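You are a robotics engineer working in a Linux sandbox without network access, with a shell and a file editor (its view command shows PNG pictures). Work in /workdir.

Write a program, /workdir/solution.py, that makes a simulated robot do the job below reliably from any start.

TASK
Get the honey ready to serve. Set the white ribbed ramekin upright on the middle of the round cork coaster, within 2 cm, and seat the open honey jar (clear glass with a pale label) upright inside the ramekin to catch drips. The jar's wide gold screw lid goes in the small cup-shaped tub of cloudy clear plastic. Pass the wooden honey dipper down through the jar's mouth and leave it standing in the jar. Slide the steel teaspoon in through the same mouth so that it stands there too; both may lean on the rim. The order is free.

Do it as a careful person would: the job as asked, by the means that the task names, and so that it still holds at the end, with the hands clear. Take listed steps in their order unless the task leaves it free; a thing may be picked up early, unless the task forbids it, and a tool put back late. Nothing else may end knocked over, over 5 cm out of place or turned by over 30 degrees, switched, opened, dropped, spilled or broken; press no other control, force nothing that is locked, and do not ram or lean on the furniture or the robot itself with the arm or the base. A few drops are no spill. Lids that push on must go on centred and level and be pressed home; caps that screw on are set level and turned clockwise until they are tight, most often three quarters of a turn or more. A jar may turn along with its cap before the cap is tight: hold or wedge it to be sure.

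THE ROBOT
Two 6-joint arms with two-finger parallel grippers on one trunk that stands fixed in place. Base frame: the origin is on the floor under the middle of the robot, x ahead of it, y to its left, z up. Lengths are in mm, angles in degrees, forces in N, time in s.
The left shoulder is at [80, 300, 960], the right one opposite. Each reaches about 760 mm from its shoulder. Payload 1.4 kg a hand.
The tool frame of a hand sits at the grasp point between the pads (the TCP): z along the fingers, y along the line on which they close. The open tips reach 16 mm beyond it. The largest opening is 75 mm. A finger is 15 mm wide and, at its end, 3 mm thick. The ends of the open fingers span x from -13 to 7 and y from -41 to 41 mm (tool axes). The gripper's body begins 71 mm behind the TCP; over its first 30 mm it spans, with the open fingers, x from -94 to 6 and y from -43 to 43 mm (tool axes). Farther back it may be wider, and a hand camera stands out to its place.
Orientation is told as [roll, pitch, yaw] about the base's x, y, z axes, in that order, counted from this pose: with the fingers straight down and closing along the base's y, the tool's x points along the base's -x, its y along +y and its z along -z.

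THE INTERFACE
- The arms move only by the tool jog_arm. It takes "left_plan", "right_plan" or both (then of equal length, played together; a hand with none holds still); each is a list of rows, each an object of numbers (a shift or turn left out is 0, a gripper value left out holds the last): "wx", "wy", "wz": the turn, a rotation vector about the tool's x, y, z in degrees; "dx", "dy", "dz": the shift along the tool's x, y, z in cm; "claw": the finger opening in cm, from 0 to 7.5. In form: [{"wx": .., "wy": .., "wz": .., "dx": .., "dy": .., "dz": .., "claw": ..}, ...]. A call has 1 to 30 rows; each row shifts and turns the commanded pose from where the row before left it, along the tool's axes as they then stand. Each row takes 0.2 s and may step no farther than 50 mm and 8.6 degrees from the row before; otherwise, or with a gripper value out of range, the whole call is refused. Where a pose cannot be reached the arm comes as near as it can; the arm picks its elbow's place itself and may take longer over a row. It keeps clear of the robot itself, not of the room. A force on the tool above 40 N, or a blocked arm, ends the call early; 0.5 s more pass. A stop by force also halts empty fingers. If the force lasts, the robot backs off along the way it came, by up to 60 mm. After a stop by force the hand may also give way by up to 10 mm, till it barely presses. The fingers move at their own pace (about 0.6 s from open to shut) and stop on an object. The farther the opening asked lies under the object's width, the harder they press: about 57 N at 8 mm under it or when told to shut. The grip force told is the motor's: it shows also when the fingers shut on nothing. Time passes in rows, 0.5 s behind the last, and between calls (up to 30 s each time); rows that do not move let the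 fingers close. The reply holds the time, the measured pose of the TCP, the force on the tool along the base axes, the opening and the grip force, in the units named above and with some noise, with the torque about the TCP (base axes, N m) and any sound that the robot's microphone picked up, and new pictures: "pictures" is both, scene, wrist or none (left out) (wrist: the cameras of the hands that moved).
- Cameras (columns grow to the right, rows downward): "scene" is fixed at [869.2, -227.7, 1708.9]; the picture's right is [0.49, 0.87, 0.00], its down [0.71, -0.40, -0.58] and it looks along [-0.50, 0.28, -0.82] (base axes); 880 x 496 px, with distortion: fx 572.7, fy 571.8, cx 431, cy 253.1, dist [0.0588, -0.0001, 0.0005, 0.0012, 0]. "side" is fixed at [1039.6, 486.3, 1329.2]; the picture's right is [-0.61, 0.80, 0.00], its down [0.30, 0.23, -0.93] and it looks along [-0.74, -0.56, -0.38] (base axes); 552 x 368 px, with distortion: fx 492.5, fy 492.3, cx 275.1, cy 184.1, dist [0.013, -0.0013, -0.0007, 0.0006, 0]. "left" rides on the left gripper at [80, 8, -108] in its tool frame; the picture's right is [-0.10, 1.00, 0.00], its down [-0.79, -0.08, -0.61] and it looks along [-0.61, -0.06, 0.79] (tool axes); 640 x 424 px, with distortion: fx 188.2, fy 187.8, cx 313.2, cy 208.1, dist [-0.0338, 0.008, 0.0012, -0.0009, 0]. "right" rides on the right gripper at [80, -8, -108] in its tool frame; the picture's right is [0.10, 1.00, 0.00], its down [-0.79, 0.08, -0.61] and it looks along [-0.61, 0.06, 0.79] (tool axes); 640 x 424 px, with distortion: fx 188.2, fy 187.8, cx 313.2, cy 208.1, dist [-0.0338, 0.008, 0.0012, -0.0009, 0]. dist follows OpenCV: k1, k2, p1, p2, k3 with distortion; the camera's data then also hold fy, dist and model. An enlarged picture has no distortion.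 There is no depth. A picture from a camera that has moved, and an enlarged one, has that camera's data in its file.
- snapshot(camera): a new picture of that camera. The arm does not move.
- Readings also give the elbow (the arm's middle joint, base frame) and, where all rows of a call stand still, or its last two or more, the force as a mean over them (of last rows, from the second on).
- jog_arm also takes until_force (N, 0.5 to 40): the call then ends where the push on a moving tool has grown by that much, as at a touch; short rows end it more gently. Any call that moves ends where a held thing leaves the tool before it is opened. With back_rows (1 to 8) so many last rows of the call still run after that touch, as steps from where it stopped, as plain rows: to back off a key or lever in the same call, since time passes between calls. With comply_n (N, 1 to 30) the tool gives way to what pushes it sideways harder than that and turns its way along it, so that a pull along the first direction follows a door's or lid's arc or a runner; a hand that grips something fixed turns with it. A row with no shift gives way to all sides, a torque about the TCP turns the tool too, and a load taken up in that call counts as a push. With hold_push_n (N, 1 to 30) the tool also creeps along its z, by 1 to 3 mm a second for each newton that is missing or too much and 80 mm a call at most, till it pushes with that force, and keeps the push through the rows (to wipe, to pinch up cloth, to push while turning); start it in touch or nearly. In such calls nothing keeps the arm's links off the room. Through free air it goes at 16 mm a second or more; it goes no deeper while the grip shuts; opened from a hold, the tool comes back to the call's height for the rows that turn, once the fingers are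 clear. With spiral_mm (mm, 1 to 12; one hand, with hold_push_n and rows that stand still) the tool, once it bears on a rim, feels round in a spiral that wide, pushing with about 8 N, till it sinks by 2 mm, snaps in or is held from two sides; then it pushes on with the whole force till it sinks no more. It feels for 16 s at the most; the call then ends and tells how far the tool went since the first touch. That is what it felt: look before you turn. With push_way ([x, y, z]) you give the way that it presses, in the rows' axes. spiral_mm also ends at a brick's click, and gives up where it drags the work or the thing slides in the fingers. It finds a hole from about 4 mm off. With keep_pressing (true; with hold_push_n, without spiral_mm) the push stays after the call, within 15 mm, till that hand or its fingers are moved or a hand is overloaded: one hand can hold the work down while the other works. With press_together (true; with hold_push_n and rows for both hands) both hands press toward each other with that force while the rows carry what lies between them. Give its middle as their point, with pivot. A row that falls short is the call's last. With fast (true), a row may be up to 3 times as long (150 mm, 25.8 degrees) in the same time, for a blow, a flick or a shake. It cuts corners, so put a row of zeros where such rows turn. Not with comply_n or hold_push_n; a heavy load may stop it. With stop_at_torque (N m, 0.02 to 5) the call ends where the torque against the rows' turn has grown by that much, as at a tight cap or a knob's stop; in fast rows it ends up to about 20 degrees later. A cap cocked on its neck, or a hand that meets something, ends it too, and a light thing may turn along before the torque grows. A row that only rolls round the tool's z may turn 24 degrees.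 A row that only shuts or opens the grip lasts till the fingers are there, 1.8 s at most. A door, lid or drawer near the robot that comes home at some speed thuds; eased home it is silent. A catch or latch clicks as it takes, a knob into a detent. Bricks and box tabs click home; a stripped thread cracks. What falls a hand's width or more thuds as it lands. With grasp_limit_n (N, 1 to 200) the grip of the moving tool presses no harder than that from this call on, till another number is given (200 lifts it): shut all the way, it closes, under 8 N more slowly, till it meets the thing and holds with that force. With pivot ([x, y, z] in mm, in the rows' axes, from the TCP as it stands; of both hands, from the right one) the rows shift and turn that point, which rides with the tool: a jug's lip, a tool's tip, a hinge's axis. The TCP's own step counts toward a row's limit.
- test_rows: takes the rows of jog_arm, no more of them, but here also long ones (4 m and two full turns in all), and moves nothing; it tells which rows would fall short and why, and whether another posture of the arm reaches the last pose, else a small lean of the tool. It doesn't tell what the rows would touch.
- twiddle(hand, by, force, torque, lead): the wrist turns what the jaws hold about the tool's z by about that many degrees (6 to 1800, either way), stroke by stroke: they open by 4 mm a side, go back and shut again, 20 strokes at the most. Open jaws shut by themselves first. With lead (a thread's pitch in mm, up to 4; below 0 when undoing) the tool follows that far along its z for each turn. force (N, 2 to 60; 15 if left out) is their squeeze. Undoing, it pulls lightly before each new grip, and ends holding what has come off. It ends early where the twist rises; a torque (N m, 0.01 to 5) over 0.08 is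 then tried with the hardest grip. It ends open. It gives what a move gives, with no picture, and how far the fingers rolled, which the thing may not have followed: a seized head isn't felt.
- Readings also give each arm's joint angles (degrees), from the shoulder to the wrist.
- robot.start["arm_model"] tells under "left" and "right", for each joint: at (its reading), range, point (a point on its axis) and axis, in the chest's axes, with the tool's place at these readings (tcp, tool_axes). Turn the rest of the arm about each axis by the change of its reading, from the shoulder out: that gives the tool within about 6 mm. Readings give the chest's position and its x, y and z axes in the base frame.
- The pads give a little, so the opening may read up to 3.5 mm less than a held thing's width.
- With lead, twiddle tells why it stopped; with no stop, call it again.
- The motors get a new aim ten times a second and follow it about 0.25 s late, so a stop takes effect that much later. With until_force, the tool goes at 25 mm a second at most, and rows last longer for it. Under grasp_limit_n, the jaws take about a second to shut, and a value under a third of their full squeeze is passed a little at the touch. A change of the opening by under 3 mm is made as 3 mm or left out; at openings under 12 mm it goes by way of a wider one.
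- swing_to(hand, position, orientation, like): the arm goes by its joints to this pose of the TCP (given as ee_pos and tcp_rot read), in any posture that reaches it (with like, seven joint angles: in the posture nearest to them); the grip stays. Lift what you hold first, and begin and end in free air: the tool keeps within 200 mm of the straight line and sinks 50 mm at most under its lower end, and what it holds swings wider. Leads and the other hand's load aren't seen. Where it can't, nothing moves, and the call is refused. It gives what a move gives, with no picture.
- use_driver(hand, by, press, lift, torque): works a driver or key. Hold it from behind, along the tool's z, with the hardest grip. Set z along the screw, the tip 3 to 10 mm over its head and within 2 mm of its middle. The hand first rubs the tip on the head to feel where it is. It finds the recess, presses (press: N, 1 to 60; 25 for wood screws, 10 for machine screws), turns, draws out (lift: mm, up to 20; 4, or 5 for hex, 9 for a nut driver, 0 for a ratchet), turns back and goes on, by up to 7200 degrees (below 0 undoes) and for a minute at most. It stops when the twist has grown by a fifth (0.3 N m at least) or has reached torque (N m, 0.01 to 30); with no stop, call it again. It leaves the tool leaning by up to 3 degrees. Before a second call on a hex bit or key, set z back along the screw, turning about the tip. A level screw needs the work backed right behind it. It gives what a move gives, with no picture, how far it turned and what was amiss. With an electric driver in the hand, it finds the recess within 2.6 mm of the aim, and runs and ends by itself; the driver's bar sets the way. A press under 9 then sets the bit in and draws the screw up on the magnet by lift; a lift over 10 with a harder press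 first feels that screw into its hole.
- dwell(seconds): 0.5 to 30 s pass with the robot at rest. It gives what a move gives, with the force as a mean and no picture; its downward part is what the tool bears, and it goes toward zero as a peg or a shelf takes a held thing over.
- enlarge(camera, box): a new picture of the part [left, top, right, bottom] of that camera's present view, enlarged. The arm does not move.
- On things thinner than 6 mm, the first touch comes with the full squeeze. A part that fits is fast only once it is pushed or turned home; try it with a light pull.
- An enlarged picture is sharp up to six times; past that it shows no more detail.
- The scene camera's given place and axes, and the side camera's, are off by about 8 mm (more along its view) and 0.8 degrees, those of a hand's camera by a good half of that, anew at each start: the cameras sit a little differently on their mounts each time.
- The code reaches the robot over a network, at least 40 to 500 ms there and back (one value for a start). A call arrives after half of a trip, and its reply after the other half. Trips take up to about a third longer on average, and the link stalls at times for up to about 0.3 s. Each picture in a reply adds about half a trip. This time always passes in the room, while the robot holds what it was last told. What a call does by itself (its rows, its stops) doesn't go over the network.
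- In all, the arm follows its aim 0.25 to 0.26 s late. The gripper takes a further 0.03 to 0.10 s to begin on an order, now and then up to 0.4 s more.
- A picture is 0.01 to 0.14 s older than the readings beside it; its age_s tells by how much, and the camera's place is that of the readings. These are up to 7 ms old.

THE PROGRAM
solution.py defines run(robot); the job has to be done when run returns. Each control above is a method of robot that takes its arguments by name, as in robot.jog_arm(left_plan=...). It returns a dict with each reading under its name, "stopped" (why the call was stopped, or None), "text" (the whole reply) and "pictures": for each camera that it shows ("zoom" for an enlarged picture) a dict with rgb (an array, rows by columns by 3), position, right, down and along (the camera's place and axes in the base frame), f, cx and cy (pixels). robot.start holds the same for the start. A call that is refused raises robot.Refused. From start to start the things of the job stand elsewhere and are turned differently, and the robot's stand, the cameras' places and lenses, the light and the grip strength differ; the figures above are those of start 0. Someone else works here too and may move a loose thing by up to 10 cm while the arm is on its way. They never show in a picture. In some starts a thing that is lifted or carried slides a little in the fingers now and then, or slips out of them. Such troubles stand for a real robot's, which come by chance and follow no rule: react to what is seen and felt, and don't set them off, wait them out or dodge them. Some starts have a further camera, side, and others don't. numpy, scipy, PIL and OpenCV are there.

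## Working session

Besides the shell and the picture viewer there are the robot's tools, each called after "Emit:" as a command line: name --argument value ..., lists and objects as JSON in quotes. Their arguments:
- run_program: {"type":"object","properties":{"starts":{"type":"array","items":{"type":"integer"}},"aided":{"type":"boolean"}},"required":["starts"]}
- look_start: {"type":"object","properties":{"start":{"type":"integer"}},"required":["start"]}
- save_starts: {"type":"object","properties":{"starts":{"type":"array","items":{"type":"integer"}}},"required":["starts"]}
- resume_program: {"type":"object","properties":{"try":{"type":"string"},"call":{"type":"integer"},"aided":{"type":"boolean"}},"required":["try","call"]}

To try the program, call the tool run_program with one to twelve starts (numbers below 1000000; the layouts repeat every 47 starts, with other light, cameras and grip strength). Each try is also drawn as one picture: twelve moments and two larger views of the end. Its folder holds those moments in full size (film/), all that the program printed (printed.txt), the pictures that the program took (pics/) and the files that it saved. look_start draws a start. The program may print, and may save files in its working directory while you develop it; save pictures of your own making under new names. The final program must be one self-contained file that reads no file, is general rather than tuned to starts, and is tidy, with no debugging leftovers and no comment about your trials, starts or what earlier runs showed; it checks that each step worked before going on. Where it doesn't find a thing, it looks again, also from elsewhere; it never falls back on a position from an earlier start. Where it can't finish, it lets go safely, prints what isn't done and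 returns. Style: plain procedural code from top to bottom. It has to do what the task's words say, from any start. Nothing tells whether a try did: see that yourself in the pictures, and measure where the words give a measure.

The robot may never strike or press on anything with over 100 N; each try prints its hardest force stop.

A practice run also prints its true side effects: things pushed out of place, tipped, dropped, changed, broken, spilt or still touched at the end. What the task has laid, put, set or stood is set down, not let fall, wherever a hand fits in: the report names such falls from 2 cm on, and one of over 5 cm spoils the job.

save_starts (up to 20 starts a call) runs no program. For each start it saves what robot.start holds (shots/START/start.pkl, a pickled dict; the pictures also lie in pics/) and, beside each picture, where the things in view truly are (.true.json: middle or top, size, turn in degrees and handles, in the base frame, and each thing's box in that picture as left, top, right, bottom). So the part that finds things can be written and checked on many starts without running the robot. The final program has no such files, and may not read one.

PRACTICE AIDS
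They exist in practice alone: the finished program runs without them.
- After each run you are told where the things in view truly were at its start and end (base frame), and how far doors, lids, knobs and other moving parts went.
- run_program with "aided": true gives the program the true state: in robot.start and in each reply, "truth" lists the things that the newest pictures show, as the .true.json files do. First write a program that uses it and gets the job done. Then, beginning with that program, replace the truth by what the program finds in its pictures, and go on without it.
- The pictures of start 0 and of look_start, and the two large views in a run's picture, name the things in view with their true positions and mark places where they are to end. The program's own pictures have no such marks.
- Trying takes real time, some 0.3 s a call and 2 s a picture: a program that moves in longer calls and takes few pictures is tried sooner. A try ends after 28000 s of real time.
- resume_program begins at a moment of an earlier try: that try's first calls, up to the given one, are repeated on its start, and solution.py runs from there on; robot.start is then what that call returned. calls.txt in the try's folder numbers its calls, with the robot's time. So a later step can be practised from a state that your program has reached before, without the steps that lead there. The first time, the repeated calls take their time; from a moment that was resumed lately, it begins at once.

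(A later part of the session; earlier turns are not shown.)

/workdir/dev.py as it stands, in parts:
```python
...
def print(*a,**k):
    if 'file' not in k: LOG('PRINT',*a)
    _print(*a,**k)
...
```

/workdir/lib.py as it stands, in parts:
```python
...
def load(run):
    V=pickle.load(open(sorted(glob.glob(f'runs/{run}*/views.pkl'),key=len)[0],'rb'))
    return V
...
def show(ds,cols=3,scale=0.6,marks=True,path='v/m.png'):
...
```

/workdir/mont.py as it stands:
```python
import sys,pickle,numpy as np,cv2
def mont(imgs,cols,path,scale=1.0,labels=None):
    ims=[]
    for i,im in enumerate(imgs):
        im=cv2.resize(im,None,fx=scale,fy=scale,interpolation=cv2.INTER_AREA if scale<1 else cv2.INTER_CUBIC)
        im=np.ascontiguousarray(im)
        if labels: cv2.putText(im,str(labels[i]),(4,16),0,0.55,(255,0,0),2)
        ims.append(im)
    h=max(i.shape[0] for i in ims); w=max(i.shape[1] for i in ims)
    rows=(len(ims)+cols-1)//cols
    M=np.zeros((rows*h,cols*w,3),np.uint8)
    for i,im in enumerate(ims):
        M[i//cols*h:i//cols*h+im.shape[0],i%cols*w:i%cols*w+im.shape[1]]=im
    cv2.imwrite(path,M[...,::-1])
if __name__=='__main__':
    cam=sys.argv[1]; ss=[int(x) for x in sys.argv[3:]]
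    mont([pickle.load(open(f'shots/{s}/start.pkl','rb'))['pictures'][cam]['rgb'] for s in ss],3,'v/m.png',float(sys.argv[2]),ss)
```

```bash
cd /workdir && cat lg.sh && ./lg.sh 027_start18 400 'settle|steps|seat|fingers' 210
```

```text
#!/bin/bash
# lg.sh run-prefix [tail lines] [grep -v pattern]
grep -v '^ *File\|^    \|^$' runs/$1/log.txt | grep -v "${3:-zzzz}" | cut -c1-${4:-210} | tail -${2:-1000}
[  9   15] search coaster  scene True ['coa0.91'] [-7.8 -5.5  0. ]
[ 10   15] search dipper  scene True ['dip0.85'] [-7.5 -8.8 -3.7]
[ 11   15] search lid  scene True ['lid0.73'] [-10.   -5.9  -0. ]
[ 12   15] search ramekin  scene True ['ram0.78'] [-5.1 -8.4  0. ]
[ 13   15] search jar  scene True ['jar0.71'] [-9.4 -6.   0. ]
[ 14   15] search spoon  scene True ['spo0.85'] [-11.3  -4.3   0. ]
[ 17   15] search tub  scene True ['tub0.64'] [-10.1  -3.7  -0. ]
[ 25   46] look_round left je [ 0.1 -0.9  0.8  0.2  0.6 -0.3] fs [0.7 0.2 5.2] n 16 coa[-3.1  2.7] dip[-3.   1.3] lid[-2.2  5.1] ram[-2.5  1.5] jar[-2.8  3.6] spo[-1.  5.] tub[-1.5  4.7]
[ 33   68] look_round right je [-0.6  0.2 -0.   1.2 -0.4  0.8] fs [-1.5 -1.3  5. ] n 18 coa[-2.1 -4.6] dip[-2.  -7.6] lid[-1.  -1.8] ram[-1.8 -6. ] jar[-1.7 -2.5] spo[ 1.1 -1.3] tub[-0.2 -1.6]
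[ 36   68] look_at scene dipper dip0.86 seen-map [-0.9  3.4  0. ] err [-2.  -7.6 -3.7]
[ 37   68] look_at scene spoon spo0.84 seen-map [-0.6 -0.8  0. ] err [ 1.1 -1.3  0. ]
[ 38   68] look_at scene jar jar0.71 seen-map [-0.9 -0.  -0. ] err [-1.7 -2.5  0. ]
[ 39   68] look_at scene ramekin ram0.76 seen-map [ 0.8 -1.2  0. ] err [-1.8 -6.   0. ]
[ 40   68] look_at scene coaster coa0.92 seen-map [ 1.   0.6 -0. ] err [-2.1 -4.6  0. ]
[ 41   68] look_at scene lid lid0.74 seen-map [ 0.  -0.3  0. ] err [-1.  -1.8 -0. ]
[ 42   68] look_at scene tub tub0.65 seen-map [-0.1 -0.2 -0. ] err [-0.2 -1.6 -0. ]
[ 42   68] PLAN lid left cost 0.03 tilt 40.0 held [-6.   0.  18.1] stop None
[ 43   77]  fingers 75 -> 75.0 0.1
[ 45   83]  settle 1 miss [ 0.8 -0.5  1.6] trim [0. 0. 0.]
[ 46   83] look_at left lid lid0.75 seen-map [ 2.3 -0.8 -0.8] err [1.1 0.4 0. ]
[ 48   86]  settle 2 miss [ 0.8 -0.4  0.8] trim [ 0.  -0.2 -0.1]
[ 55   95]  touch 7 at 2.52 miss [-0.   0.3 -2.5] F [-1.9  1.   8.9]
[ 55   95]    steps [[-1.6 1.2 25.8] [0.2 -0.7 20.5] [0.0 -0.8 16.7] [-0.9 -0.2 13.3] [-0.1 -0.2 10.6]]
[ 56   97]  fingers 0 -> 58.7 17.5
[ 57   99]  settle 1 miss [ 0.4 -0.1  1.2] trim [-0.1 -0.1  0.1]
[ 57   99]  way_in tip [ 0.  0. 81.] axis [  0.   0. 100.] way [  0.   0. 100.]
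[ 59  104]  settle 1 miss [ 0.6  1.8 -1.2] trim [-0.1 -0.1  0.1]
[ 61  107]  settle 2 miss [ 0.4  0.8 -0.2] trim [ 0.  -0.   0.1]
[ 64  107]   seat sc 1.36[ 0. -0.] ri 0.90[-5. -2.] si 1.37[-1. -0.]
[ 64  107]  line_up 5.21 score 0.37 pre [0.6 3.2 3.2] relerr [ 0.2  0.6 -1.2] tilt 1.27 0
[ 65  110]  settle 1 miss [ 1.2  0.3 -0.9] trim [ 0.  -0.   0.1]
[ 68  110]   seat sc 1.44[ 1. -0.] ri 1.07[-5. -2.] si 1.44[-0. -0.]
[ 68  110]  line_up 0.33 score 0.39 pre [-0.2  1.7 -1.1] relerr [-0.5  1.4 -1.2] tilt 1.37 1
[ 69  114]  settle 1 miss [ 1.1 -0.4  0.7] trim [ 0.  -0.   0.1]
[ 70  115]  settle 1 miss [ 1.1 -0.2 -2.4] trim [ 0.  -0.   0.1]
[ 72  119]  fingers 75 -> 74.6 0.0
[ 73  121]  settle 1 miss [-1.4  0.2  1.9] trim [ 0.  -0.   0.1]
[ 78  126] look_at scene dipper dip0.86 seen-map [-0.8  3.7  0. ] err [ 0.6 -5.2 -3.7]
[ 79  126] look_at scene spoon spo0.83 seen-map [-0.7 -0.6 -0. ] err [2.9 1.7 0. ]
[ 80  126] look_at scene jar jar0.71 seen-map [-0.6  0.3  0. ] err [ 0.3 -0.7  0. ]
[ 81  126] look_at scene ramekin ram0.77 seen-map [ 0.7 -1.4 -0. ] err [ 0.7 -3.2  0. ]
[ 82  126] look_at scene coaster coa0.92 seen-map [ 0.6  0.2 -0. ] err [ 0.6 -1.6  0. ]
[ 86  126]   seat sc 1.35[-1.  1.] ri 1.05[-4. -1.] le 1.22[-0. -7.] si 1.48[-0. -0.]
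[ 86  126] home lid True 0.7 relerr [ 0.1 -1.9 -1.3] true rel [  0.   0. -20.] 2
[ 86  126] PLAN ramekin right cost 0.41 tilt 45.0 held [  0. -41.  39.] stop None
[ 87  137]  fingers 34 -> 34.3 0.1
[ 89  143]  settle 1 miss [-0.4 -0.6 -0.6] trim [0. 0. 0.]
[ 90  143] look_at right ramekin ram0.34 seen-map None err [36.7 78.8  0. ]
[ 92  146]  settle 1 miss [-0.8  0.2  0.1] trim [0. 0. 0.]
[ 93  146] look_at right ramekin ram0.26 seen-map None err [36.7 78.8  0. ]
[ 93  146] PRINT Trying again: the ramekin is no longer where it was.
[ 98  152] look_at scene dipper dip0.85 seen-map [-0.6  1.8  0. ] err [ 0.6 -5.2 -3.7]
[ 99  152] look_at scene spoon spo0.83 seen-map [-0.7 -0.6  0. ] err [2.9 1.7 0. ]
[100  152] look_at scene jar jar0.71 seen-map [-0.5  0.2  0. ] err [ 0.3 -0.7  0. ]
[101  152] search ramekin  scene True ['ram0.79'] [ 0.9 -2.   0. ]
[102  152] look_at scene coaster coa0.92 seen-map [0.6 0.2 0. ] err [ 0.6 -1.6  0. ]
[106  152]   seat sc 1.37[-1.  1.] ri 1.03[-3. -0.] le 0.98[ 0. -6.] si 1.48[-0. -0.]
[106  152] home lid True 0.72 relerr [ 0.5 -2.5 -1.7] true rel [  0.   0. -20.] 2
[106  152] PLAN ramekin right cost 0.42 tilt 45.0 held [  0. -41.  39.] stop None
[107  164]  fingers 34 -> 34.3 0.1
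[109  169]  settle 1 miss [ 0.   1.  -0.6] trim [0. 0. 0.]
[110  169] look_at right ramekin ram0.75 seen-map [-1.9 -0.3  0.6] err [-1.5 -3.3  0. ]
[111  171]  settle 1 miss [ 1.3 -0.3  1. ] trim [0. 0. 0.]
[112  173]  settle 1 miss [ 1.7 -0.8  2.4] trim [0. 0. 0.]
[113  175]  fingers 0 -> 7.7 47.3
[115  178]  settle 2 miss [4.  0.5 3.8] trim [-0.6 -0.9 -0.6]
[115  178]  way_in tip [0. 0. 6.] axis [  0.   0. 100.] way [  0.   0. 100.]
[117  184]  settle 1 miss [2.1 2.8 0.4] trim [-0.6 -0.9 -0.6]
[120  188]  settle 3 miss [-0.1  1.1 -0.8] trim [-0.3 -1.2 -1.2]
[123  188]   seat sc 1.37[-1.  0.] le 1.41[ 1. -4.] si 1.28[-1. -1.]
[123  188]  line_up 8.79 score 0.73 pre [-6.  -2.   3.8] relerr [ 0.7 -0.5 -1.1] tilt 3.2 3
[127  195]  settle 4 miss [-0.2 -0.4 -1.4] trim [-1.  -1.7 -1.6]
[130  195]   seat sc 1.44[-1.  0.] le 1.42[ 1. -4.] si 1.42[-1. -1.]
[130  195]  line_up 3.88 score 0.73 pre [ 1.2 -3.6  0.4] relerr [-0.1 -0.2 -0.4] tilt 0.64 0
[133  201]  settle 3 miss [-1.2 -0.6 -2.6] trim [-0.9 -1.3 -1.2]
[136  201]   seat sc 1.43[-1.  0.] le 1.42[ 1. -4.] si 1.42[-1. -1.]
[136  201]  line_up 0.55 score 0.66 pre [ 0.1 -0.5 -0.4] relerr [ 0.  -0.1 -0.2] tilt 1.14 1
[138  206]  settle 2 miss [-0.3  0.  -0.9] trim [-0.4 -1.1 -1.2]
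[142  211]  touch 4 at 1.88 miss [ 0.4  0.8 -1.9] F [ 6.4  2.7 -0.2]
[142  211]    steps [[-0.2 0.4 22.7] [-0.1 0.5 12.3] [0.4 0.8 7.9]]
[144  214]  fingers 34 -> 34.2 0.1
[146  217]  settle 2 miss [-2.1 -0.7 -3.7] trim [-0.4 -0.2 -0.5]
[151  222] look_at scene dipper dip0.85 seen-map [-0.4  1.3  0. ] err [ 0.  -3.2 -3.7]
[152  222] look_at scene spoon spo0.83 seen-map [-0.7 -0.7 -0. ] err [3.  2.7 0. ]
[153  222] look_at scene jar jar0.72 seen-map [-0.7  0.5 -0. ] err [0.3 0.2 0. ]
[157  222]   seat sc 1.43[-1.  0.] ri 1.42[-1. -1.] le 1.42[ 1. -4.] si 1.42[-1. -1.]
[157  222] home ramekin True 0.78 relerr [ 0.2 -0.1  0. ] true rel [ 1. -1. 26.] 0
[161  222]   seat sc 1.35[-1.  1.] ri 1.04[-3.  0.] le 1.18[ 1. -8.] si 1.46[-0. -0.]
[161  222] home lid True 0.68 relerr [ 0.7 -1.8 -1. ] true rel [  0.   0. -20.] 2
[161  222] falsehome:
[165  222]   seat sc 1.01[-1.  0.] ri 0.92[-2. -2.] le 1.08[ 1. -4.] si 1.05[-1. -1.]
[165  222] home jar False 0.14 relerr  true rel [-149.   20.   19.] 0
[165  222] PLAN jar right cost 0.03 tilt 60.0 held [ 0.   0.  92.2] stop None
[166  238]  fingers 75 -> 74.6 0.1
[168  244]  settle 1 miss [1.2 1.4 3.3] trim [0. 0. 0.]
[169  244] look_at right jar jar0.58 seen-map [0.9 0.4 0.4] err [0.6 0.1 0. ]
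[170  246]  settle 1 miss [-0.5  0.3 -0.1] trim [0. 0. 0.]
[171  247]  settle 1 miss [1.  1.1 3.6] trim [0. 0. 0.]
[173  250]  settle 2 miss [-1.  -0.4  0.1] trim [-0.1 -0.2 -0.1]
[174  252]  fingers 0 -> 51.3 35.1
[177  256]  settle 3 miss [1.7 1.4 2.1] trim [-0.7 -1.2 -1.2]
[177  256]  way_in tip [0. 0. 8.] axis [  0.   0. 100.] way [  0.   0. 100.]
[179  262]  settle 1 miss [ 2.3 -1.4 -2.2] trim [-0.7 -1.2 -1.2]
[181  264]  settle 2 miss [ 0.9 -0.6 -1.4] trim [-0.4 -1.1 -1.3]
[184  264]   seat sc 0.94[-0. -0.] le 0.85[ 1. -4.] si 0.83[-0. -1.]
[184  264]  line_up 7.13 score 0.39 pre [ 3.2 -4.2  1.4] relerr [-0.3  0.7 -0.7] tilt 0.99 0
[186  269]  settle 2 miss [ 1.3 -0.3  1.4] trim [-0.4 -1.2 -1.4]
[189  269]   seat sc 0.91[-1. -0.] le 0.84[ 1. -4.] si 0.85[-0. -1.]
[189  269]  line_up 0.9 score 0.52 pre [ 0.2  0.4 -0.4] relerr [-0.6  0.6 -0.2] tilt 0.94 0
[192  275]  settle 3 miss [-0.9  0.2 -4. ] trim [-0.2 -1.3 -1.8]
[200  285]  touch 8 at 0.41 miss [-1.3 -0.8 -0.4] F [ 5.4  2.9 -1.5]
[200  285]    steps [[-1.6 -0.6 60.3] [-1.1 -0.3 46.9] [-1.2 -0.2 36.6] [-0.3 0.5 28.6] [-0.5 0.4 26.5] [0.0 0.4 21.3] [-0.1 0.1 17.6] [-1.3 -0.8 14.4]]
[202  288]  fingers 75 -> 75.0 0.0
[204  291]  settle 2 miss [-0.9 -0.5 -4.9] trim [-0.6  0.2 -1.1]
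[209  296] look_at scene dipper dip0.85 seen-map [-0.5  2.5  0. ] err [-0.2 -3.1 -3.7]
[210  296] look_at scene spoon spo0.84 seen-map [-0.6 -0.8 -0. ] err [2.8 2.7 0. ]
[214  296]   seat sc 1.01[-1.  0.] ri 0.97[-1. -1.] le 1.13[ 0. -4.] si 1.07[-0. -1.]
[214  296] home jar True 0.41 relerr [-0.1  0.3  0. ] true rel [ 4.  0. 33.] 0
[218  296]   seat sc 1.34[1. 0.] ri 1.22[-3.  1.] le 1.21[ 1. -7.] si 1.62[-0. -0.]
[218  296] home lid True 0.69 relerr [ 0.9 -0.7 -0.9] true rel [  0.   0. -20.] 2
[218  296] falsehome:
[222  296]   seat sc 0.80[-1. -0.] ri 0.70[-1. -0.] le 0.77[ 1. -4.] si 0.59[-1. -1.]
[222  296] home dipper False 0.0 relerr  true rel [-128. -136.  -50.] 0
[222  296] falsehome:
[226  296]   seat sc 0.79[-1. -0.] ri 0.69[-1. -0.] le 0.79[ 1. -4.] si 0.62[-0. -1.]
[226  296] home spoon False 0.2 relerr  true rel [-30. 351. -55.] 0
[226  296] PLAN dipper right cost 1.49 tilt 8.65 held [-10.9   1.5 -45. ] stop None
[227  315]  fingers 28 -> 28.1 0.1
[230  324]  settle 1 miss [-1.1  0.4 -0.1] trim [0. 0. 0.]
[231  324] look_at right dipper dip0.86 seen-map [-0.9  0.5  0.4] err [-3.6  1.1 -3.7]
[232  327]  settle 1 miss [-0.5  0.4 -1.9] trim [0. 0. 0.]
[241  338]  touch 9 at -2.09 miss [-0.1 -0.   2.1] F [ 4.  -1.6 12.3]
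[241  338]    steps [[-1.2 -0.0 26.7] [-0.3 -0.2 21.8] [0.0 0.1 17.1] [0.3 0.2 12.6] [-0.1 -0.2 9.6] [-0.2 -0.1 7.4]]
[242  340]  fingers 0 -> 7.5 47.1
[243  342]  settle 1 miss [1.6 1.  2.4] trim [-0.1  0.2  0. ]
[244  342]  in_hand 0.51 change [ 0.6  5.7 -0.4 -1.4 -0.8  1.7] err [-3.6 -0.1 -4.3] tilt 85.83 1 w 7.3
[244  342]  way_in tip [ -7.3 -12.    4. ] axis [-11.8 -19.4 -97.4] way [  9.1  15.  100. ]
[245  342] STOPPED stopped in row 5 (right hand): the held thing left the tool; the commanded pose is now the measured one
[245  346] PRINT Trying again: the right arm stopped: stopped in row 5 (right hand): the held thing left the tool; the commanded pose is now the measured one.
[246  347]  fingers 28 -> 28.1 0.1
[252  356] search dipper  scene True ['dip0.86'] [-5.2  0.7  1.3]
[253  356] look_at scene spoon spo0.84 seen-map [-0.5 -1.1 -0. ] err [3.  4.2 0. ]
[257  356]   seat sc 1.02[-0.  0.] ri 0.88[-1.  5.] le 1.09[ 2. -6.] si 1.07[-0. -1.]
[257  356] home jar True 0.4 relerr [-0.5  0.5 -0. ] true rel [ 4.  0. 33.] 0
[261  356]   seat sc 1.40[1. 0.] ri 1.22[-3.  5.] le 1.18[  1. -10.] si 1.62[-1. -0.]
[261  356] home lid True 0.72 relerr [ 0.8 -1.5 -1.3] true rel [  0.   0. -20.] 2
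[261  356] PLAN dipper right cost 2.28 tilt 8.65 held [-10.9   1.5 -45. ] stop None
[262  368]  fingers 28 -> 28.1 0.1
[265  378]  settle 1 miss [-2.  -0.7  0.1] trim [0. 0. 0.]
[266  378] look_at right dipper dip0.85 seen-map [ 0.1 -0.5 -3.2] err [-7.3 -0.4  1.3]
[267  381]  settle 1 miss [-1.2  0.2 -1.4] trim [0. 0. 0.]
[275  390]  touch 8 at 2.32 miss [-0.8 -0.3 -2.3] F [ 3.5 -0.5  9. ]
[275  390]    steps [[-0.5 -0.1 20.4] [-0.5 0.5 17.1] [0.6 -0.0 12.0] [-0.2 -0.3 8.6]]
[276  392]  fingers 0 -> 7.3 44.8
[277  394]  settle 1 miss [2.  1.  0.4] trim [-0.  0.  0.]
[278  394]  in_hand 0.73 change [ 1.5  2.8  1.2 -0.9 -0.7  0.8] err [-6.9 -0.4  0.7] tilt 85.89 126 w 7.3
[278  394]  way_in tip [ -7.3 -12.    4. ] axis [-11.9 -19.5 -97.4] way [  9.2  15.  100. ]
[281  407]  settle 1 miss [ 0.2 -0.2  2.9] trim [-0.  0.  0.]
[282  407]  in_hand 0.69 change [21.5 -3.9  0.3  4.  23.6 -0.3] err [ 1.4 -4.7 -0.3] tilt 165.6 90 w 7.7
[282  407]  way_in tip [ -7.3 -12.    4. ] axis [-11.9 -19.5 -97.4] way [  9.2  14.9 100. ]
[292  431]  settle 9 miss [26.1 14.3 30.1] trim [ 0.2  0.  -4. ]
[293  431]  in_hand 0.63 change [-5.5  0.3 -3.7 -0.5 -7.6 -0.2] err [ 0.5 -5.2  1.6] tilt 162.76 112 w 7.7
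[296  437]  settle 3 miss [-1.1 -0.1  1.3] trim [-0.9  0.  -2.7]
[299  437]   seat sc 0.76[-1.  1.] le 0.71[ 2. -4.] si 0.51[ 0. -1.]
[299  437]  line_up 15.8 score 0.82 pre [ 7.4 -2.4  2.3] relerr [-0.6 -3.1  0.7] tilt 161.16 112
[299  437]  way_in tip [ -7.3 -12.    4. ] axis [-11.8 -19.5 -97.4] way [  9.2  14.9 100. ]
[303  445]  settle 3 miss [-0.5  0.1 -3. ] trim [-0.5  1.1 -1.5]
[304  445]  in_hand 0.6 change [ 4.4  3.2 -2.   0.4  0.2  4.3] err [ 2.1 -2.6  2.1] tilt 168.21 106 w 7.7
[306  448]  settle 2 miss [-0.8 -1.3  1.9] trim [-0.9  1.1 -1.2]
[309  448]   seat sc 0.79[-1.  0.] le 0.72[ 2. -5.] si 0.51[ 0. -1.]
[309  448]  line_up 6.53 score 0.79 pre [ 4.1 -4.7  3.4] relerr [-1.8 -3.9  0.5] tilt 167.48 107
[311  453]  settle 2 miss [-0.5  0.  -1.3] trim [-0.5  1.1 -1.2]
[314  453]   seat sc 0.78[-1.  1.] le 0.73[ 2. -4.] si 0.50[ 0. -1.]
[314  453]  line_up 0.81 score 0.76 pre [-1.5 -3.6 -0.4] relerr [-2.8 -2.8  0.5] tilt 167.12 107
[315  457]  settle 1 miss [ 0.2 -0.3  0.5] trim [-0.5  1.1 -1.2]
[333  482]  touch 18 at -1.19 miss [-4.3 -1.6  1.2] F [7.5 4.  3.4]
[333  482]    steps [[-1.0 -0.6 120.6] [0.8 -0.6 113.2] [0.4 -0.1 106.0] [-0.1 0.3 98.3] [1.2 0.1 89.6] [0.1 0.4 81.4] [0.6 0.3 74.1] [0.1 0.2 64.9] [0.1 0.9 56.6] [-0.3 0.5 49.7] [0.5 0.2 44.2] [0.8 0.2 39.8] 
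[334  482]  in_hand 0.41 change [-0.  0.  0.  0.  0.  0.] err [-3.7 -1.7  0.3] tilt 168.36 107 w 7.7
[336  486]  fingers 28 -> 27.7 0.0
[337  489]  settle 1 miss [ 0.3 -0.3  1. ] trim [-0.2  0.8 -1.3]
[345  494]   seat sc 0.72[-1.  0.] ri 0.69[0. 4.] le 0.69[ 2. -4.] si 0.54[-0. -2.]
[345  494] home dipper True 0.4 relerr [-0.8 -2.3  1.9] true rel [ 6. 12. 21.] 112
[346  494] look_at scene spoon spo0.84 seen-map [-0.5 -1.1 -0. ] err [2.3 3.2 0. ]
[350  494]   seat sc 1.33[1. 0.] ri 1.25[-2.  4.] le 1.10[ 2. -9.] si 1.61[-1. -0.]
[350  494] home lid True 0.74 relerr [ 0.8 -1.4 -1.6] true rel [  0.   0. -20.] 2
[350  494] falsehome:
[354  494]   seat sc 0.72[-1.  0.] ri 0.67[0. 4.] le 0.73[ 2. -4.] si 0.57[-0. -1.]
[354  494] home spoon False 0.14 relerr  true rel [-30. 350. -55.] 0
[354  494] PLAN spoon left cost 16.97 tilt 30.24 held [-9.5  0.2 14. ] stop [460. -60.]
[355  509]  fingers 26 -> 25.7 0.0
[357  515]  settle 1 miss [0.7 1.4 0.4] trim [0. 0. 0.]
[358  515] look_at left spoon spo0.50 seen-map [ 2.4 -2.6 -1.9] err [4.4 0.4 0. ]
[362  521]  settle 4 miss [-1.   0.6  0.8] trim [-0.1  0.1  0.2]
[369  530]  touch 7 at 5.0 miss [ 0.4  0.4 -5. ] F [2.1 1.  7.9]
[369  530]    steps [[2.7 0.1 20.1] [1.2 0.6 16.4] [0.0 0.5 12.9]]
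[370  531]  fingers 14 -> 13.9 0.9
[372  534]  touch 2 at 1.01 miss [ 2.1  2.5 -1. ] F [3.1 1.5 9.9]
[372  534]    steps []
[373  536]  fingers 0 -> 4.9 37.8
[374  538]  settle 1 miss [ 0.6  0.6 -1. ] trim [-0.  -0.  -0.2]
[375  538]  in_hand 0.53 change [0. 0. 0. 0. 0. 0.] err [ 2.3 -1.9  4.1] tilt 90.1 20 w 4.9
[377  546]  settle 1 miss [ 0.5 -0.4 -0.3] trim [-0.  -0.  -0.2]
[384  555]  touch 7 at 6.23 miss [-1.7  2.2 -6.2] F [ 4.7 -3.9  6.1]
[384  555]    steps [[0.1 0.2 36.2] [1.3 -0.5 30.6] [-0.6 -0.2 25.5]]
[386  558]  fingers 26 -> 26.2 0.1
[387  560]  settle 1 miss [-0.5  1.3  3.8] trim [ 0.  -0.1 -0.2]
[395  565]   seat sc 0.72[-1.  0.] ri 0.67[1. 5.] le 0.72[ 2. -2.] si 0.53[-0. -2.]
[395  565] home dipper True 0.39 relerr [-0.7 -2.4  2. ] true rel [ 6. 12. 21.] 112
[396  565] look_at scene spoon spo0.74 seen-map [-0.  0. -0.] err [ 0.5 -1.7  0. ]
[400  565]   seat sc 1.38[1. 1.] ri 1.28[-2.  5.] le 1.31[ 0. -5.] si 1.53[-1. -0.]
[400  565] home lid True 0.71 relerr [ 0.8 -1.9 -1.7] true rel [  0.   0. -20.] 2
[400  565] PLAN spoon right cost 8.4 tilt 12.78 held [ -9.3   1.1 -16.4] stop [ 490. -150.]
[401  579]  fingers 26 -> 27.7 0.0
[403  585]  settle 1 miss [-0.3 -0.6 -0.4] trim [0. 0. 0.]
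[404  585] look_at right spoon spo0.67 seen-map [ 1.2  3.5 -5.3] err [ 0.1 -3.2  0. ]
[405  587]  settle 1 miss [-1.1 -0.3 -0.8] trim [0. 0. 0.]
[412  596]  touch 7 at 6.05 miss [ 0.1  1.2 -6.1] F [-2.3 -1.9  6.8]
[412  596]    steps [[-0.3 -0.7 19.2] [-0.2 -0.4 14.2] [0.3 -0.2 10.4]]
[413  598]  fingers 14 -> 13.8 0.4
[415  600]  touch 2 at 0.73 miss [ 3.8 -0.2 -0.7] F [ 3.4  2.8 11.4]
[415  600]    steps []
[416  602]  fingers 0 -> 5.6 37.0
[417  602] STOPPED stopped in row 5 (right hand): the held thing left the tool; the commanded pose is now the measured one
[417  604] PRINT Trying again: the right arm stopped: stopped in row 5 (right hand): the held thing left the tool; the commanded pose is now the measured one.
[418  606]  fingers 26 -> 26.0 0.1
[426  611]   seat sc 0.72[-1.  0.] ri 0.68[-1.  4.] le 0.71[ 1. -2.] si 0.54[-0. -2.]
[426  611] home dipper True 0.38 relerr [-0.8 -3.   1.7] true rel [ 6. 12. 21.] 112
[428  611] search spoon  scene True ['spo0.77'] [-0.1 -2.4  0. ]
[432  611]   seat sc 1.43[-1.  1.] ri 1.25[-2.  5.] le 1.25[ 0. -5.] si 1.53[-1. -0.]
[432  611] home lid True 0.71 relerr [ 0.  -2.4 -2. ] true rel [  0.   0. -20.] 2
[432  611] PLAN spoon right cost 8.37 tilt 12.78 held [ -9.3   1.1 -16.4] stop [ 490. -150.]
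[433  625]  fingers 26 -> 26.0 0.1
[435  631]  settle 1 miss [ 0.8 -1.5 -1.4] trim [0. 0. 0.]
[436  631] look_at right spoon spo0.67 seen-map [ 0.9  3.1 -4.5] err [-0.9 -2.6  0. ]
[437  633]  settle 1 miss [0.9 0.3 0.2] trim [0. 0. 0.]
[443  640]  touch 6 at 5.92 miss [ 0.3 -0.3 -5.9] F [6.  3.4 9.3]
[443  640]    steps [[0.1 0.1 21.8] [0.3 -0.9 13.4] [-0.2 0.2 10.8]]
[444  642]  fingers 14 -> 13.9 0.3
[446  644]  touch 2 at 0.48 miss [ 1.6 -0.6 -0.5] F [ 4.4  2.5 11.6]
[446  644]    steps []
[447  646]  fingers 0 -> 5.6 35.0
[448  648]  settle 1 miss [ 1.8 -1.1 -1.6] trim [-0.  0. -0.]
[449  648]  in_hand 0.92 change [  6.1   0.8 -23.4  -9.8 -78.3   0.2] err [ -5.  -21.1  -3.1] tilt 12.83 13 w 5.6
[451  654]  settle 1 miss [-0.6  0.1  2.9] trim [-0.  0. -0.]
[457  662]  touch 6 at 1.67 miss [-1.2  0.3 -1.7] F [2.5 1.3 3.5]
[457  662]    steps [[-0.3 0.9 33.7] [0.7 0.8 28.4] [-0.5 0.2 26.1] [-0.6 -1.0 22.3] [-1.1 0.5 20.4] [-1.2 0.3 18.0]]
[459  665]  fingers 26 -> 25.7 0.0
[460  667]  settle 1 miss [ 2.7 -1.1  3.9] trim [-0.1  0.2  0.2]
[468  671]   seat sc 0.71[-1.  0.] ri 0.68[-1.  4.] le 0.72[ 2. -2.] si 0.53[-0. -2.]
[468  671] home dipper True 0.39 relerr [-0.7 -2.4  2. ] true rel [ 6. 12. 21.] 112
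[469  671] look_at scene spoon spo0.81 seen-map [ 0. -0.  0.] err [-0.5 -3.7  0. ]
[473  671]   seat sc 1.40[0. 0.] ri 1.24[-3.  4.] le 1.28[ 0. -5.] si 1.62[-0. -0.]
[473  671] home lid True 0.72 relerr [ 0.5 -1.8 -1.7] true rel [  0.   0. -20.] 2
[473  671] PLAN spoon right cost 2.7 tilt 20.0 held [ -7.8   0.  -49.1] stop None
[474  682]  fingers 26 -> 25.7 0.1
[477  693]  settle 1 miss [-0.9  0.6 -0. ] trim [0. 0. 0.]
[478  693] look_at right spoon spo0.78 seen-map [-0.3  0.7 -3.2] err [-4.1 -0.5  0. ]
[480  696]  settle 2 miss [-0.1  0.9  1.6] trim [-0.1  0.1  0.1]
[487  705]  touch 7 at 2.52 miss [ 0.3 -0.  -2.5] F [ 3.3 -2.   6.3]
[487  705]    steps [[0.2 -0.2 21.5] [-0.3 0.0 17.8] [0.0 0.1 14.3] [0.7 -0.1 10.6] [0.4 -0.1 7.9]]
[488  706]  fingers 14 -> 13.9 1.0
[490  709]  touch 2 at 1.35 miss [ 2.7 -0.6 -1.4] F [ 2.7 -2.9 10.4]
[490  709]    steps []
[491  710]  fingers 0 -> 7.5 39.4
[492  712]  settle 1 miss [1.5 0.9 3.7] trim [-0.   0.1  0. ]
[493  712]  in_hand 0.86 change [ 3.5 -1.1  2.6  3.3 -0.6 -9.5] err [-3.3 -1.4 -2.2] tilt 89.6 14 w 7.5
[493  712]  way_in tip [-20.8 -10.3   4. ] axis [ -7.2  -3.3 -99.7] way [ 17.8  12.1 100. ]
[496  726]  settle 1 miss [ 0.7 -1.3  2.7] trim [-0.   0.1  0. ]
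[496  726] PRINT Trying again: the spoon is not in the fingers.
[497  726] SOUND ['heard: thud']
[497  727]  fingers 26 -> 25.7 0.0
[505  733]   seat sc 0.74[-1.  0.] ri 0.65[-0.  4.] le 0.71[ 2. -2.] si 0.50[-0. -2.]
[505  733] home dipper True 0.36 relerr [-0.4 -2.6  3.2] true rel [ 1. 11. 20.] 115
[510  733] search spoon  scene False ['spo0.63'] 
[514  733]   seat sc 0.76[-1.  0.] ri 0.64[-0.  4.] le 0.73[ 2. -2.] si 0.56[-0. -1.]
[514  733] home spoon False 0.15 relerr  true rel [-77. 177. -55.] 11
[518  733]   seat sc 1.14[-3. 12.] ri 1.27[-7. -7.] le 1.25[-2. 10.] si 1.35[-12.  -5.]
[518  733] home lid True 0.66 relerr [ 0.2  0.  -2.2] true rel [  0.   0. -20.] 2
[524  753] search spoon  left False ['spo0.18'] 
[530  759] search spoon  left False ['spo0.05'] 
[537  768] search spoon  left False ['spo0.33'] 
[539  775] look_round left je [ 0.  -0.5  0.   0.4  0.4 -0.1] fs [0.7 0.2 5.2] n 18 coa[-0.9 -1.4] lid[  6.4 -17.5] jar[-1.3 -2. ] tub[  6.3 -17.5] ram[-1.7 -1.5] dip[-1.7 -4.6]
[546  780] search spoon  right False ['spo0.24'] 
[553  787] search spoon  right False ['spo0.25'] 
[560  796] search spoon  right False ['spo0.19'] 
[562  806] look_round right je [-0.4  0.1 -0.   1.1 -0.4  1.5] fs [-1.5 -1.3  5. ] n 25 coa[-0.9 -1.4] lid[  6.4 -17.5] jar[-1.3 -2. ] tub[  6.3 -17.5] ram[-1.7 -1.5] dip[-1.7 -4.6]
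[569  811] search spoon  left False ['spo0.20'] 
[576  818] search spoon  left False ['spo0.45'] 
[583  827] search spoon  left False ['spo0.16'] 
[585  836] look_round left je [-0.  -0.7  0.3  0.4  0.4 -0.2] fs [0.7 0.2 5.2] n 19 coa[-1.8 -0.6] lid[  5.3 -16.4] jar[-2.1 -1.2] tub[  5.1 -16.4] ram[-2.6 -0.6] dip[-2.6 -3.8]
[592  842] search spoon  right False ['spo0.00'] 
[598  849] search spoon  right False ['spo0.22'] 
[605  858] search spoon  right False ['spo0.34'] 
[607  868] look_round right je [-0.3 -0.   0.1  1.3 -0.6  1.4] fs [-1.5 -1.3  5. ] n 26 coa[-1.6 -1.2] lid[  5.1 -16.8] jar[-2.  -1.8] tub[  5.  -16.8] ram[-2.4 -1.3] dip[-2.4 -4.5]
[612  872] search spoon  left False ['spo0.12'] 
[619  878] search spoon  left False ['spo0.22'] 
[626  887] search spoon  left False ['spo0.22'] 
[628  895] look_round left je [-0.1 -0.6  0.2  0.5  0.5 -0.3] fs [0.7 0.2 5.2] n 19 coa[-1.6 -1.2] lid[  5.1 -16.8] jar[-2.  -1.9] tub[  5.  -16.8] ram[-2.4 -1.3] dip[-2.4 -4.5]
[635  899] search spoon  right False ['spo0.08'] 
[642  906] search spoon  right False ['spo0.07'] 
[649  916] search spoon  right False ['spo0.24'] 
[651  924] look_round right je [-0.3  0.1 -0.   1.3 -0.6  1.4] fs [-1.5 -1.3  5. ] n 27 coa[-1.3 -0.9] lid[  5.4 -16.3] jar[-1.7 -1.5] tub[  5.3 -16.3] ram[-2.1 -1. ] dip[-2.1 -4.1]
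[653  924] search spoon WEAK scene False ['spo0.62'] 
[653  924] PRINT Not done: the spoon is not at the jar.
[653  924] END real 1190.01 pics 320
```

View /workdir/runs/027_start18/film.png

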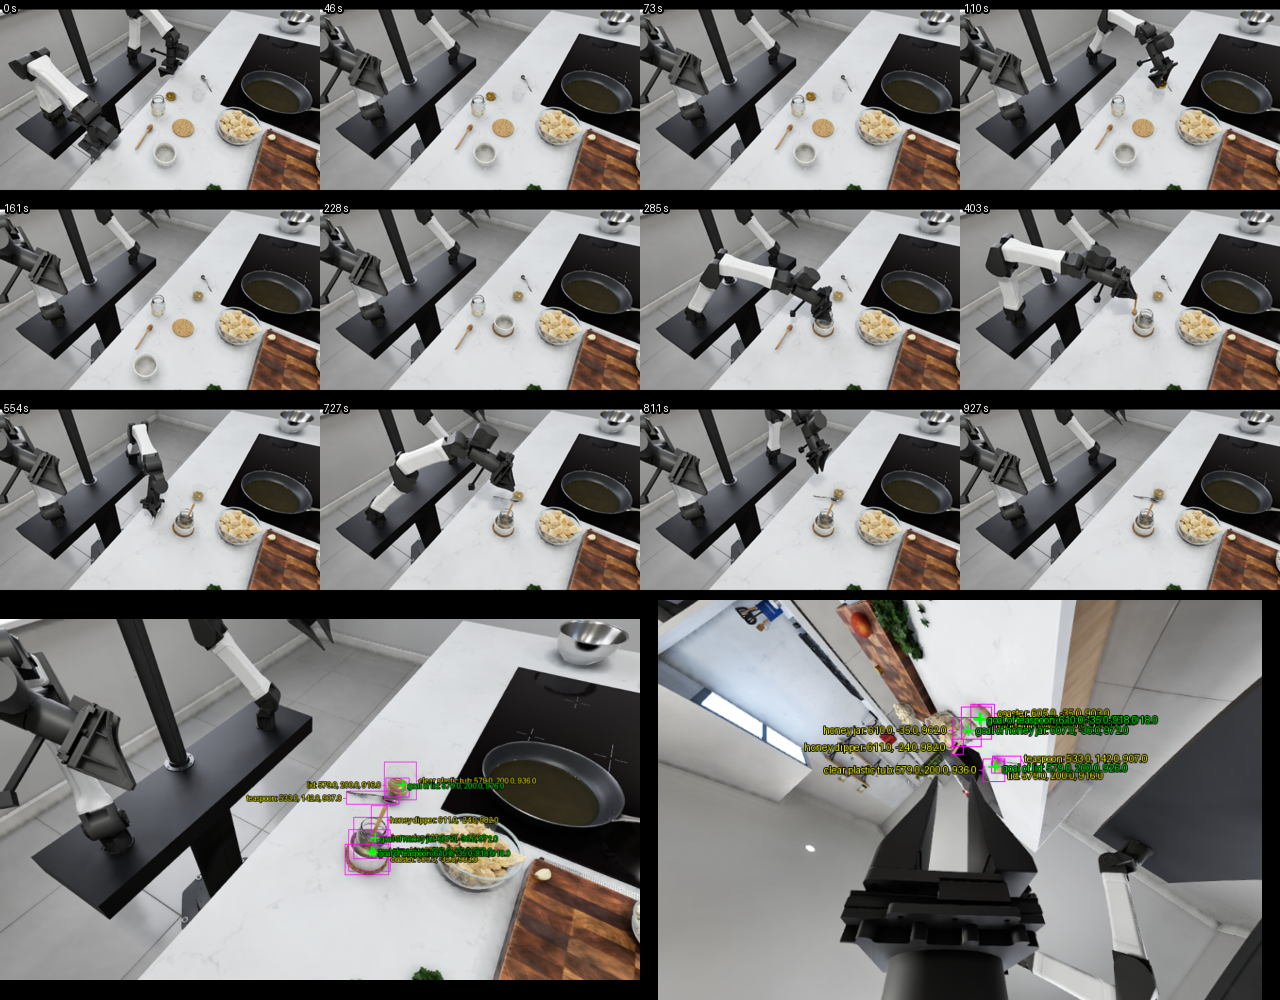

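```bash
cd /workdir && cat lib.py && python3 -c "
from lib import *
V=load('027_start18')
for i,d in enumerate(V):
    if 486<=d['call']<=512 or d['call']>650: print(i,d['call'],d['who'],d['camera'])
"
```

```text
import pickle,json,glob,time,sys
for f in sorted(glob.glob('/workdir/src/[a-z]_*.py')): exec(compile(open(f).read(),f,'exec'))
from mont import mont
np.set_printoptions(precision=2,suppress=True,linewidth=200)
TN={'ramekin':'ramekin','coaster':'coaster','jar':'honey jar','lid':'lid','tub':'clear plastic tub','dipper':'honey dipper','spoon':'teaspoon'}
def nominal(p):
    T=shift(p['position']); T[:3,:3]=Rotation.from_matrix(np.array([p['right'],p['down'],p['along']]).T).as_matrix(); return T
def undist(p):
    if 'dist' not in p: return p
    K=np.array([[p['f'],0,p['cx']],[0,p['fy'],p['cy']],[0,0,1]]); K2=K.copy(); K2[1,1]=p['f']
    q=dict(p); q['rgb']=cv2.undistort(p['rgb'],K,np.array(p['dist']),None,K2); del q['dist']; return q
def tru(things,n):
    o=[o for o in things if o['name']==TN[n] and 'centre' in o and 'size' in o]
    return on_counter(n,*o[0]['centre'][:2],o[0]['yaw']) if o else None
def draw(im,view,name,pose,col=(255,0,0),r=1):
    eye=inverse(pose)[:3]@view['pose'][:,3]
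    if name!='spoon': pose=pose@spin(Z,np.degrees(np.arctan2(eye[1],eye[0])))
    for u,v in zip(*pixels(view,pose,outline(name,length(eye[:2]))[0])):
        if abs(u)<5e3 and abs(v)<5e3: cv2.circle(im,(int(round(u)),int(round(v))),r,col,-1)
    return im
def load(run):
    V=pickle.load(open(sorted(glob.glob(f'runs/{run}*/views.pkl'),key=len)[0],'rb'))
    return V
def mkview(d):
    rgb=cv2.imdecode(d['jpg'],1); v=make_view({'rgb':rgb,'f':d['f'],'cx':d['cx'],'cy':d['cy']},d['pose'],d['target'])
    v['clear']=np.unpackbits(d['clear'])[:rgb.shape[0]*rgb.shape[1]].reshape(rgb.shape[:2]).astype(np.float32); v.update(camera=d['camera'],q=d['q']); return v
def show(ds,cols=3,scale=0.6,marks=True,path='v/m.png'):
    ims=[];lab=[]
    for d in ds:
        v=mkview(d); im=v['rgb'].astype(np.uint8).copy()
        if marks:
            im[v['clear']<0.5]=im[v['clear']<0.5]*0.8+[0,0,50]
            for n,p in d['places'].items():
                if n!=d['held']: draw(im,v,n,p,(0,200,0))
            if d['held']:
                h=min(SIDE,key=lambda h:length((d['tools'][h]-shift(550,0,950))[:3,3])); draw(im,v,d['held'],d['tools'][h]@d['in_hand'])
        s=scale*640/max(im.shape[:2]); ims.append(cv2.resize(im,None,fx=s,fy=s,interpolation=cv2.INTER_AREA)); lab.append(f"{d['call']} {d['who']} {d['camera']}")
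    mont(ims,cols,path,1.0,lab)
195 493 see_in_hand right
196 500 survey scene
197 501 survey side
198 502 views_at_seat scene
199 503 views_at_seat right
200 504 views_at_seat left
201 505 views_at_seat side
202 506 search side
203 507 search scene
204 508 search side
205 509 search side
206 510 search scene
207 511 views_at_seat scene
208 512 views_at_seat right
318 652 search side
319 653 search scene
```

```bash
cd /workdir && python3 -c "
from lib import *
V=load('027_start18')
show([V[i] for i in (195,202,203,204,206,319)],3,0.65)
print(V[195]['truth']['spoon'], V[203]['truth']['spoon'])
"
```

```text
{'name': 'teaspoon', 'centre': [493.0, -147.0, 926.0], 'size': [140.0, 29.0, 14.0], 'yaw': 76.0, 'tilt': 14, 'foot_top_z': [915.0, 937.0], 'handles': [[489.0, -166.0, 926.0]]} {'name': 'teaspoon', 'centre': [533.0, 142.0, 907.0], 'size': [140.0, 29.0, 14.0], 'yaw': 13.0, 'tilt': 11, 'foot_top_z': [897.0, 917.0], 'handles': [[514.0, 137.0, 907.0]]}
```

View /workdir/v/m.png

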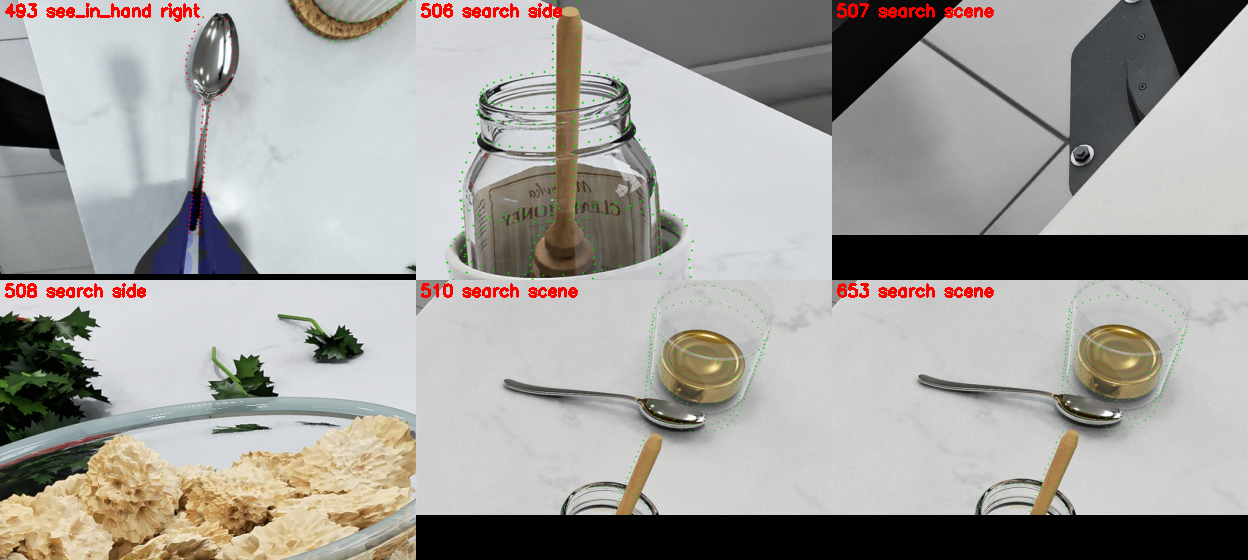

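```bash
cd /workdir && python3 -c "
from lib import *
V=load('027_start18')
ds=[d for d in V if d['call'] in (244,358,375,404,449,478)]
show(ds,3,0.65)
"
```

```text
(no output)
```

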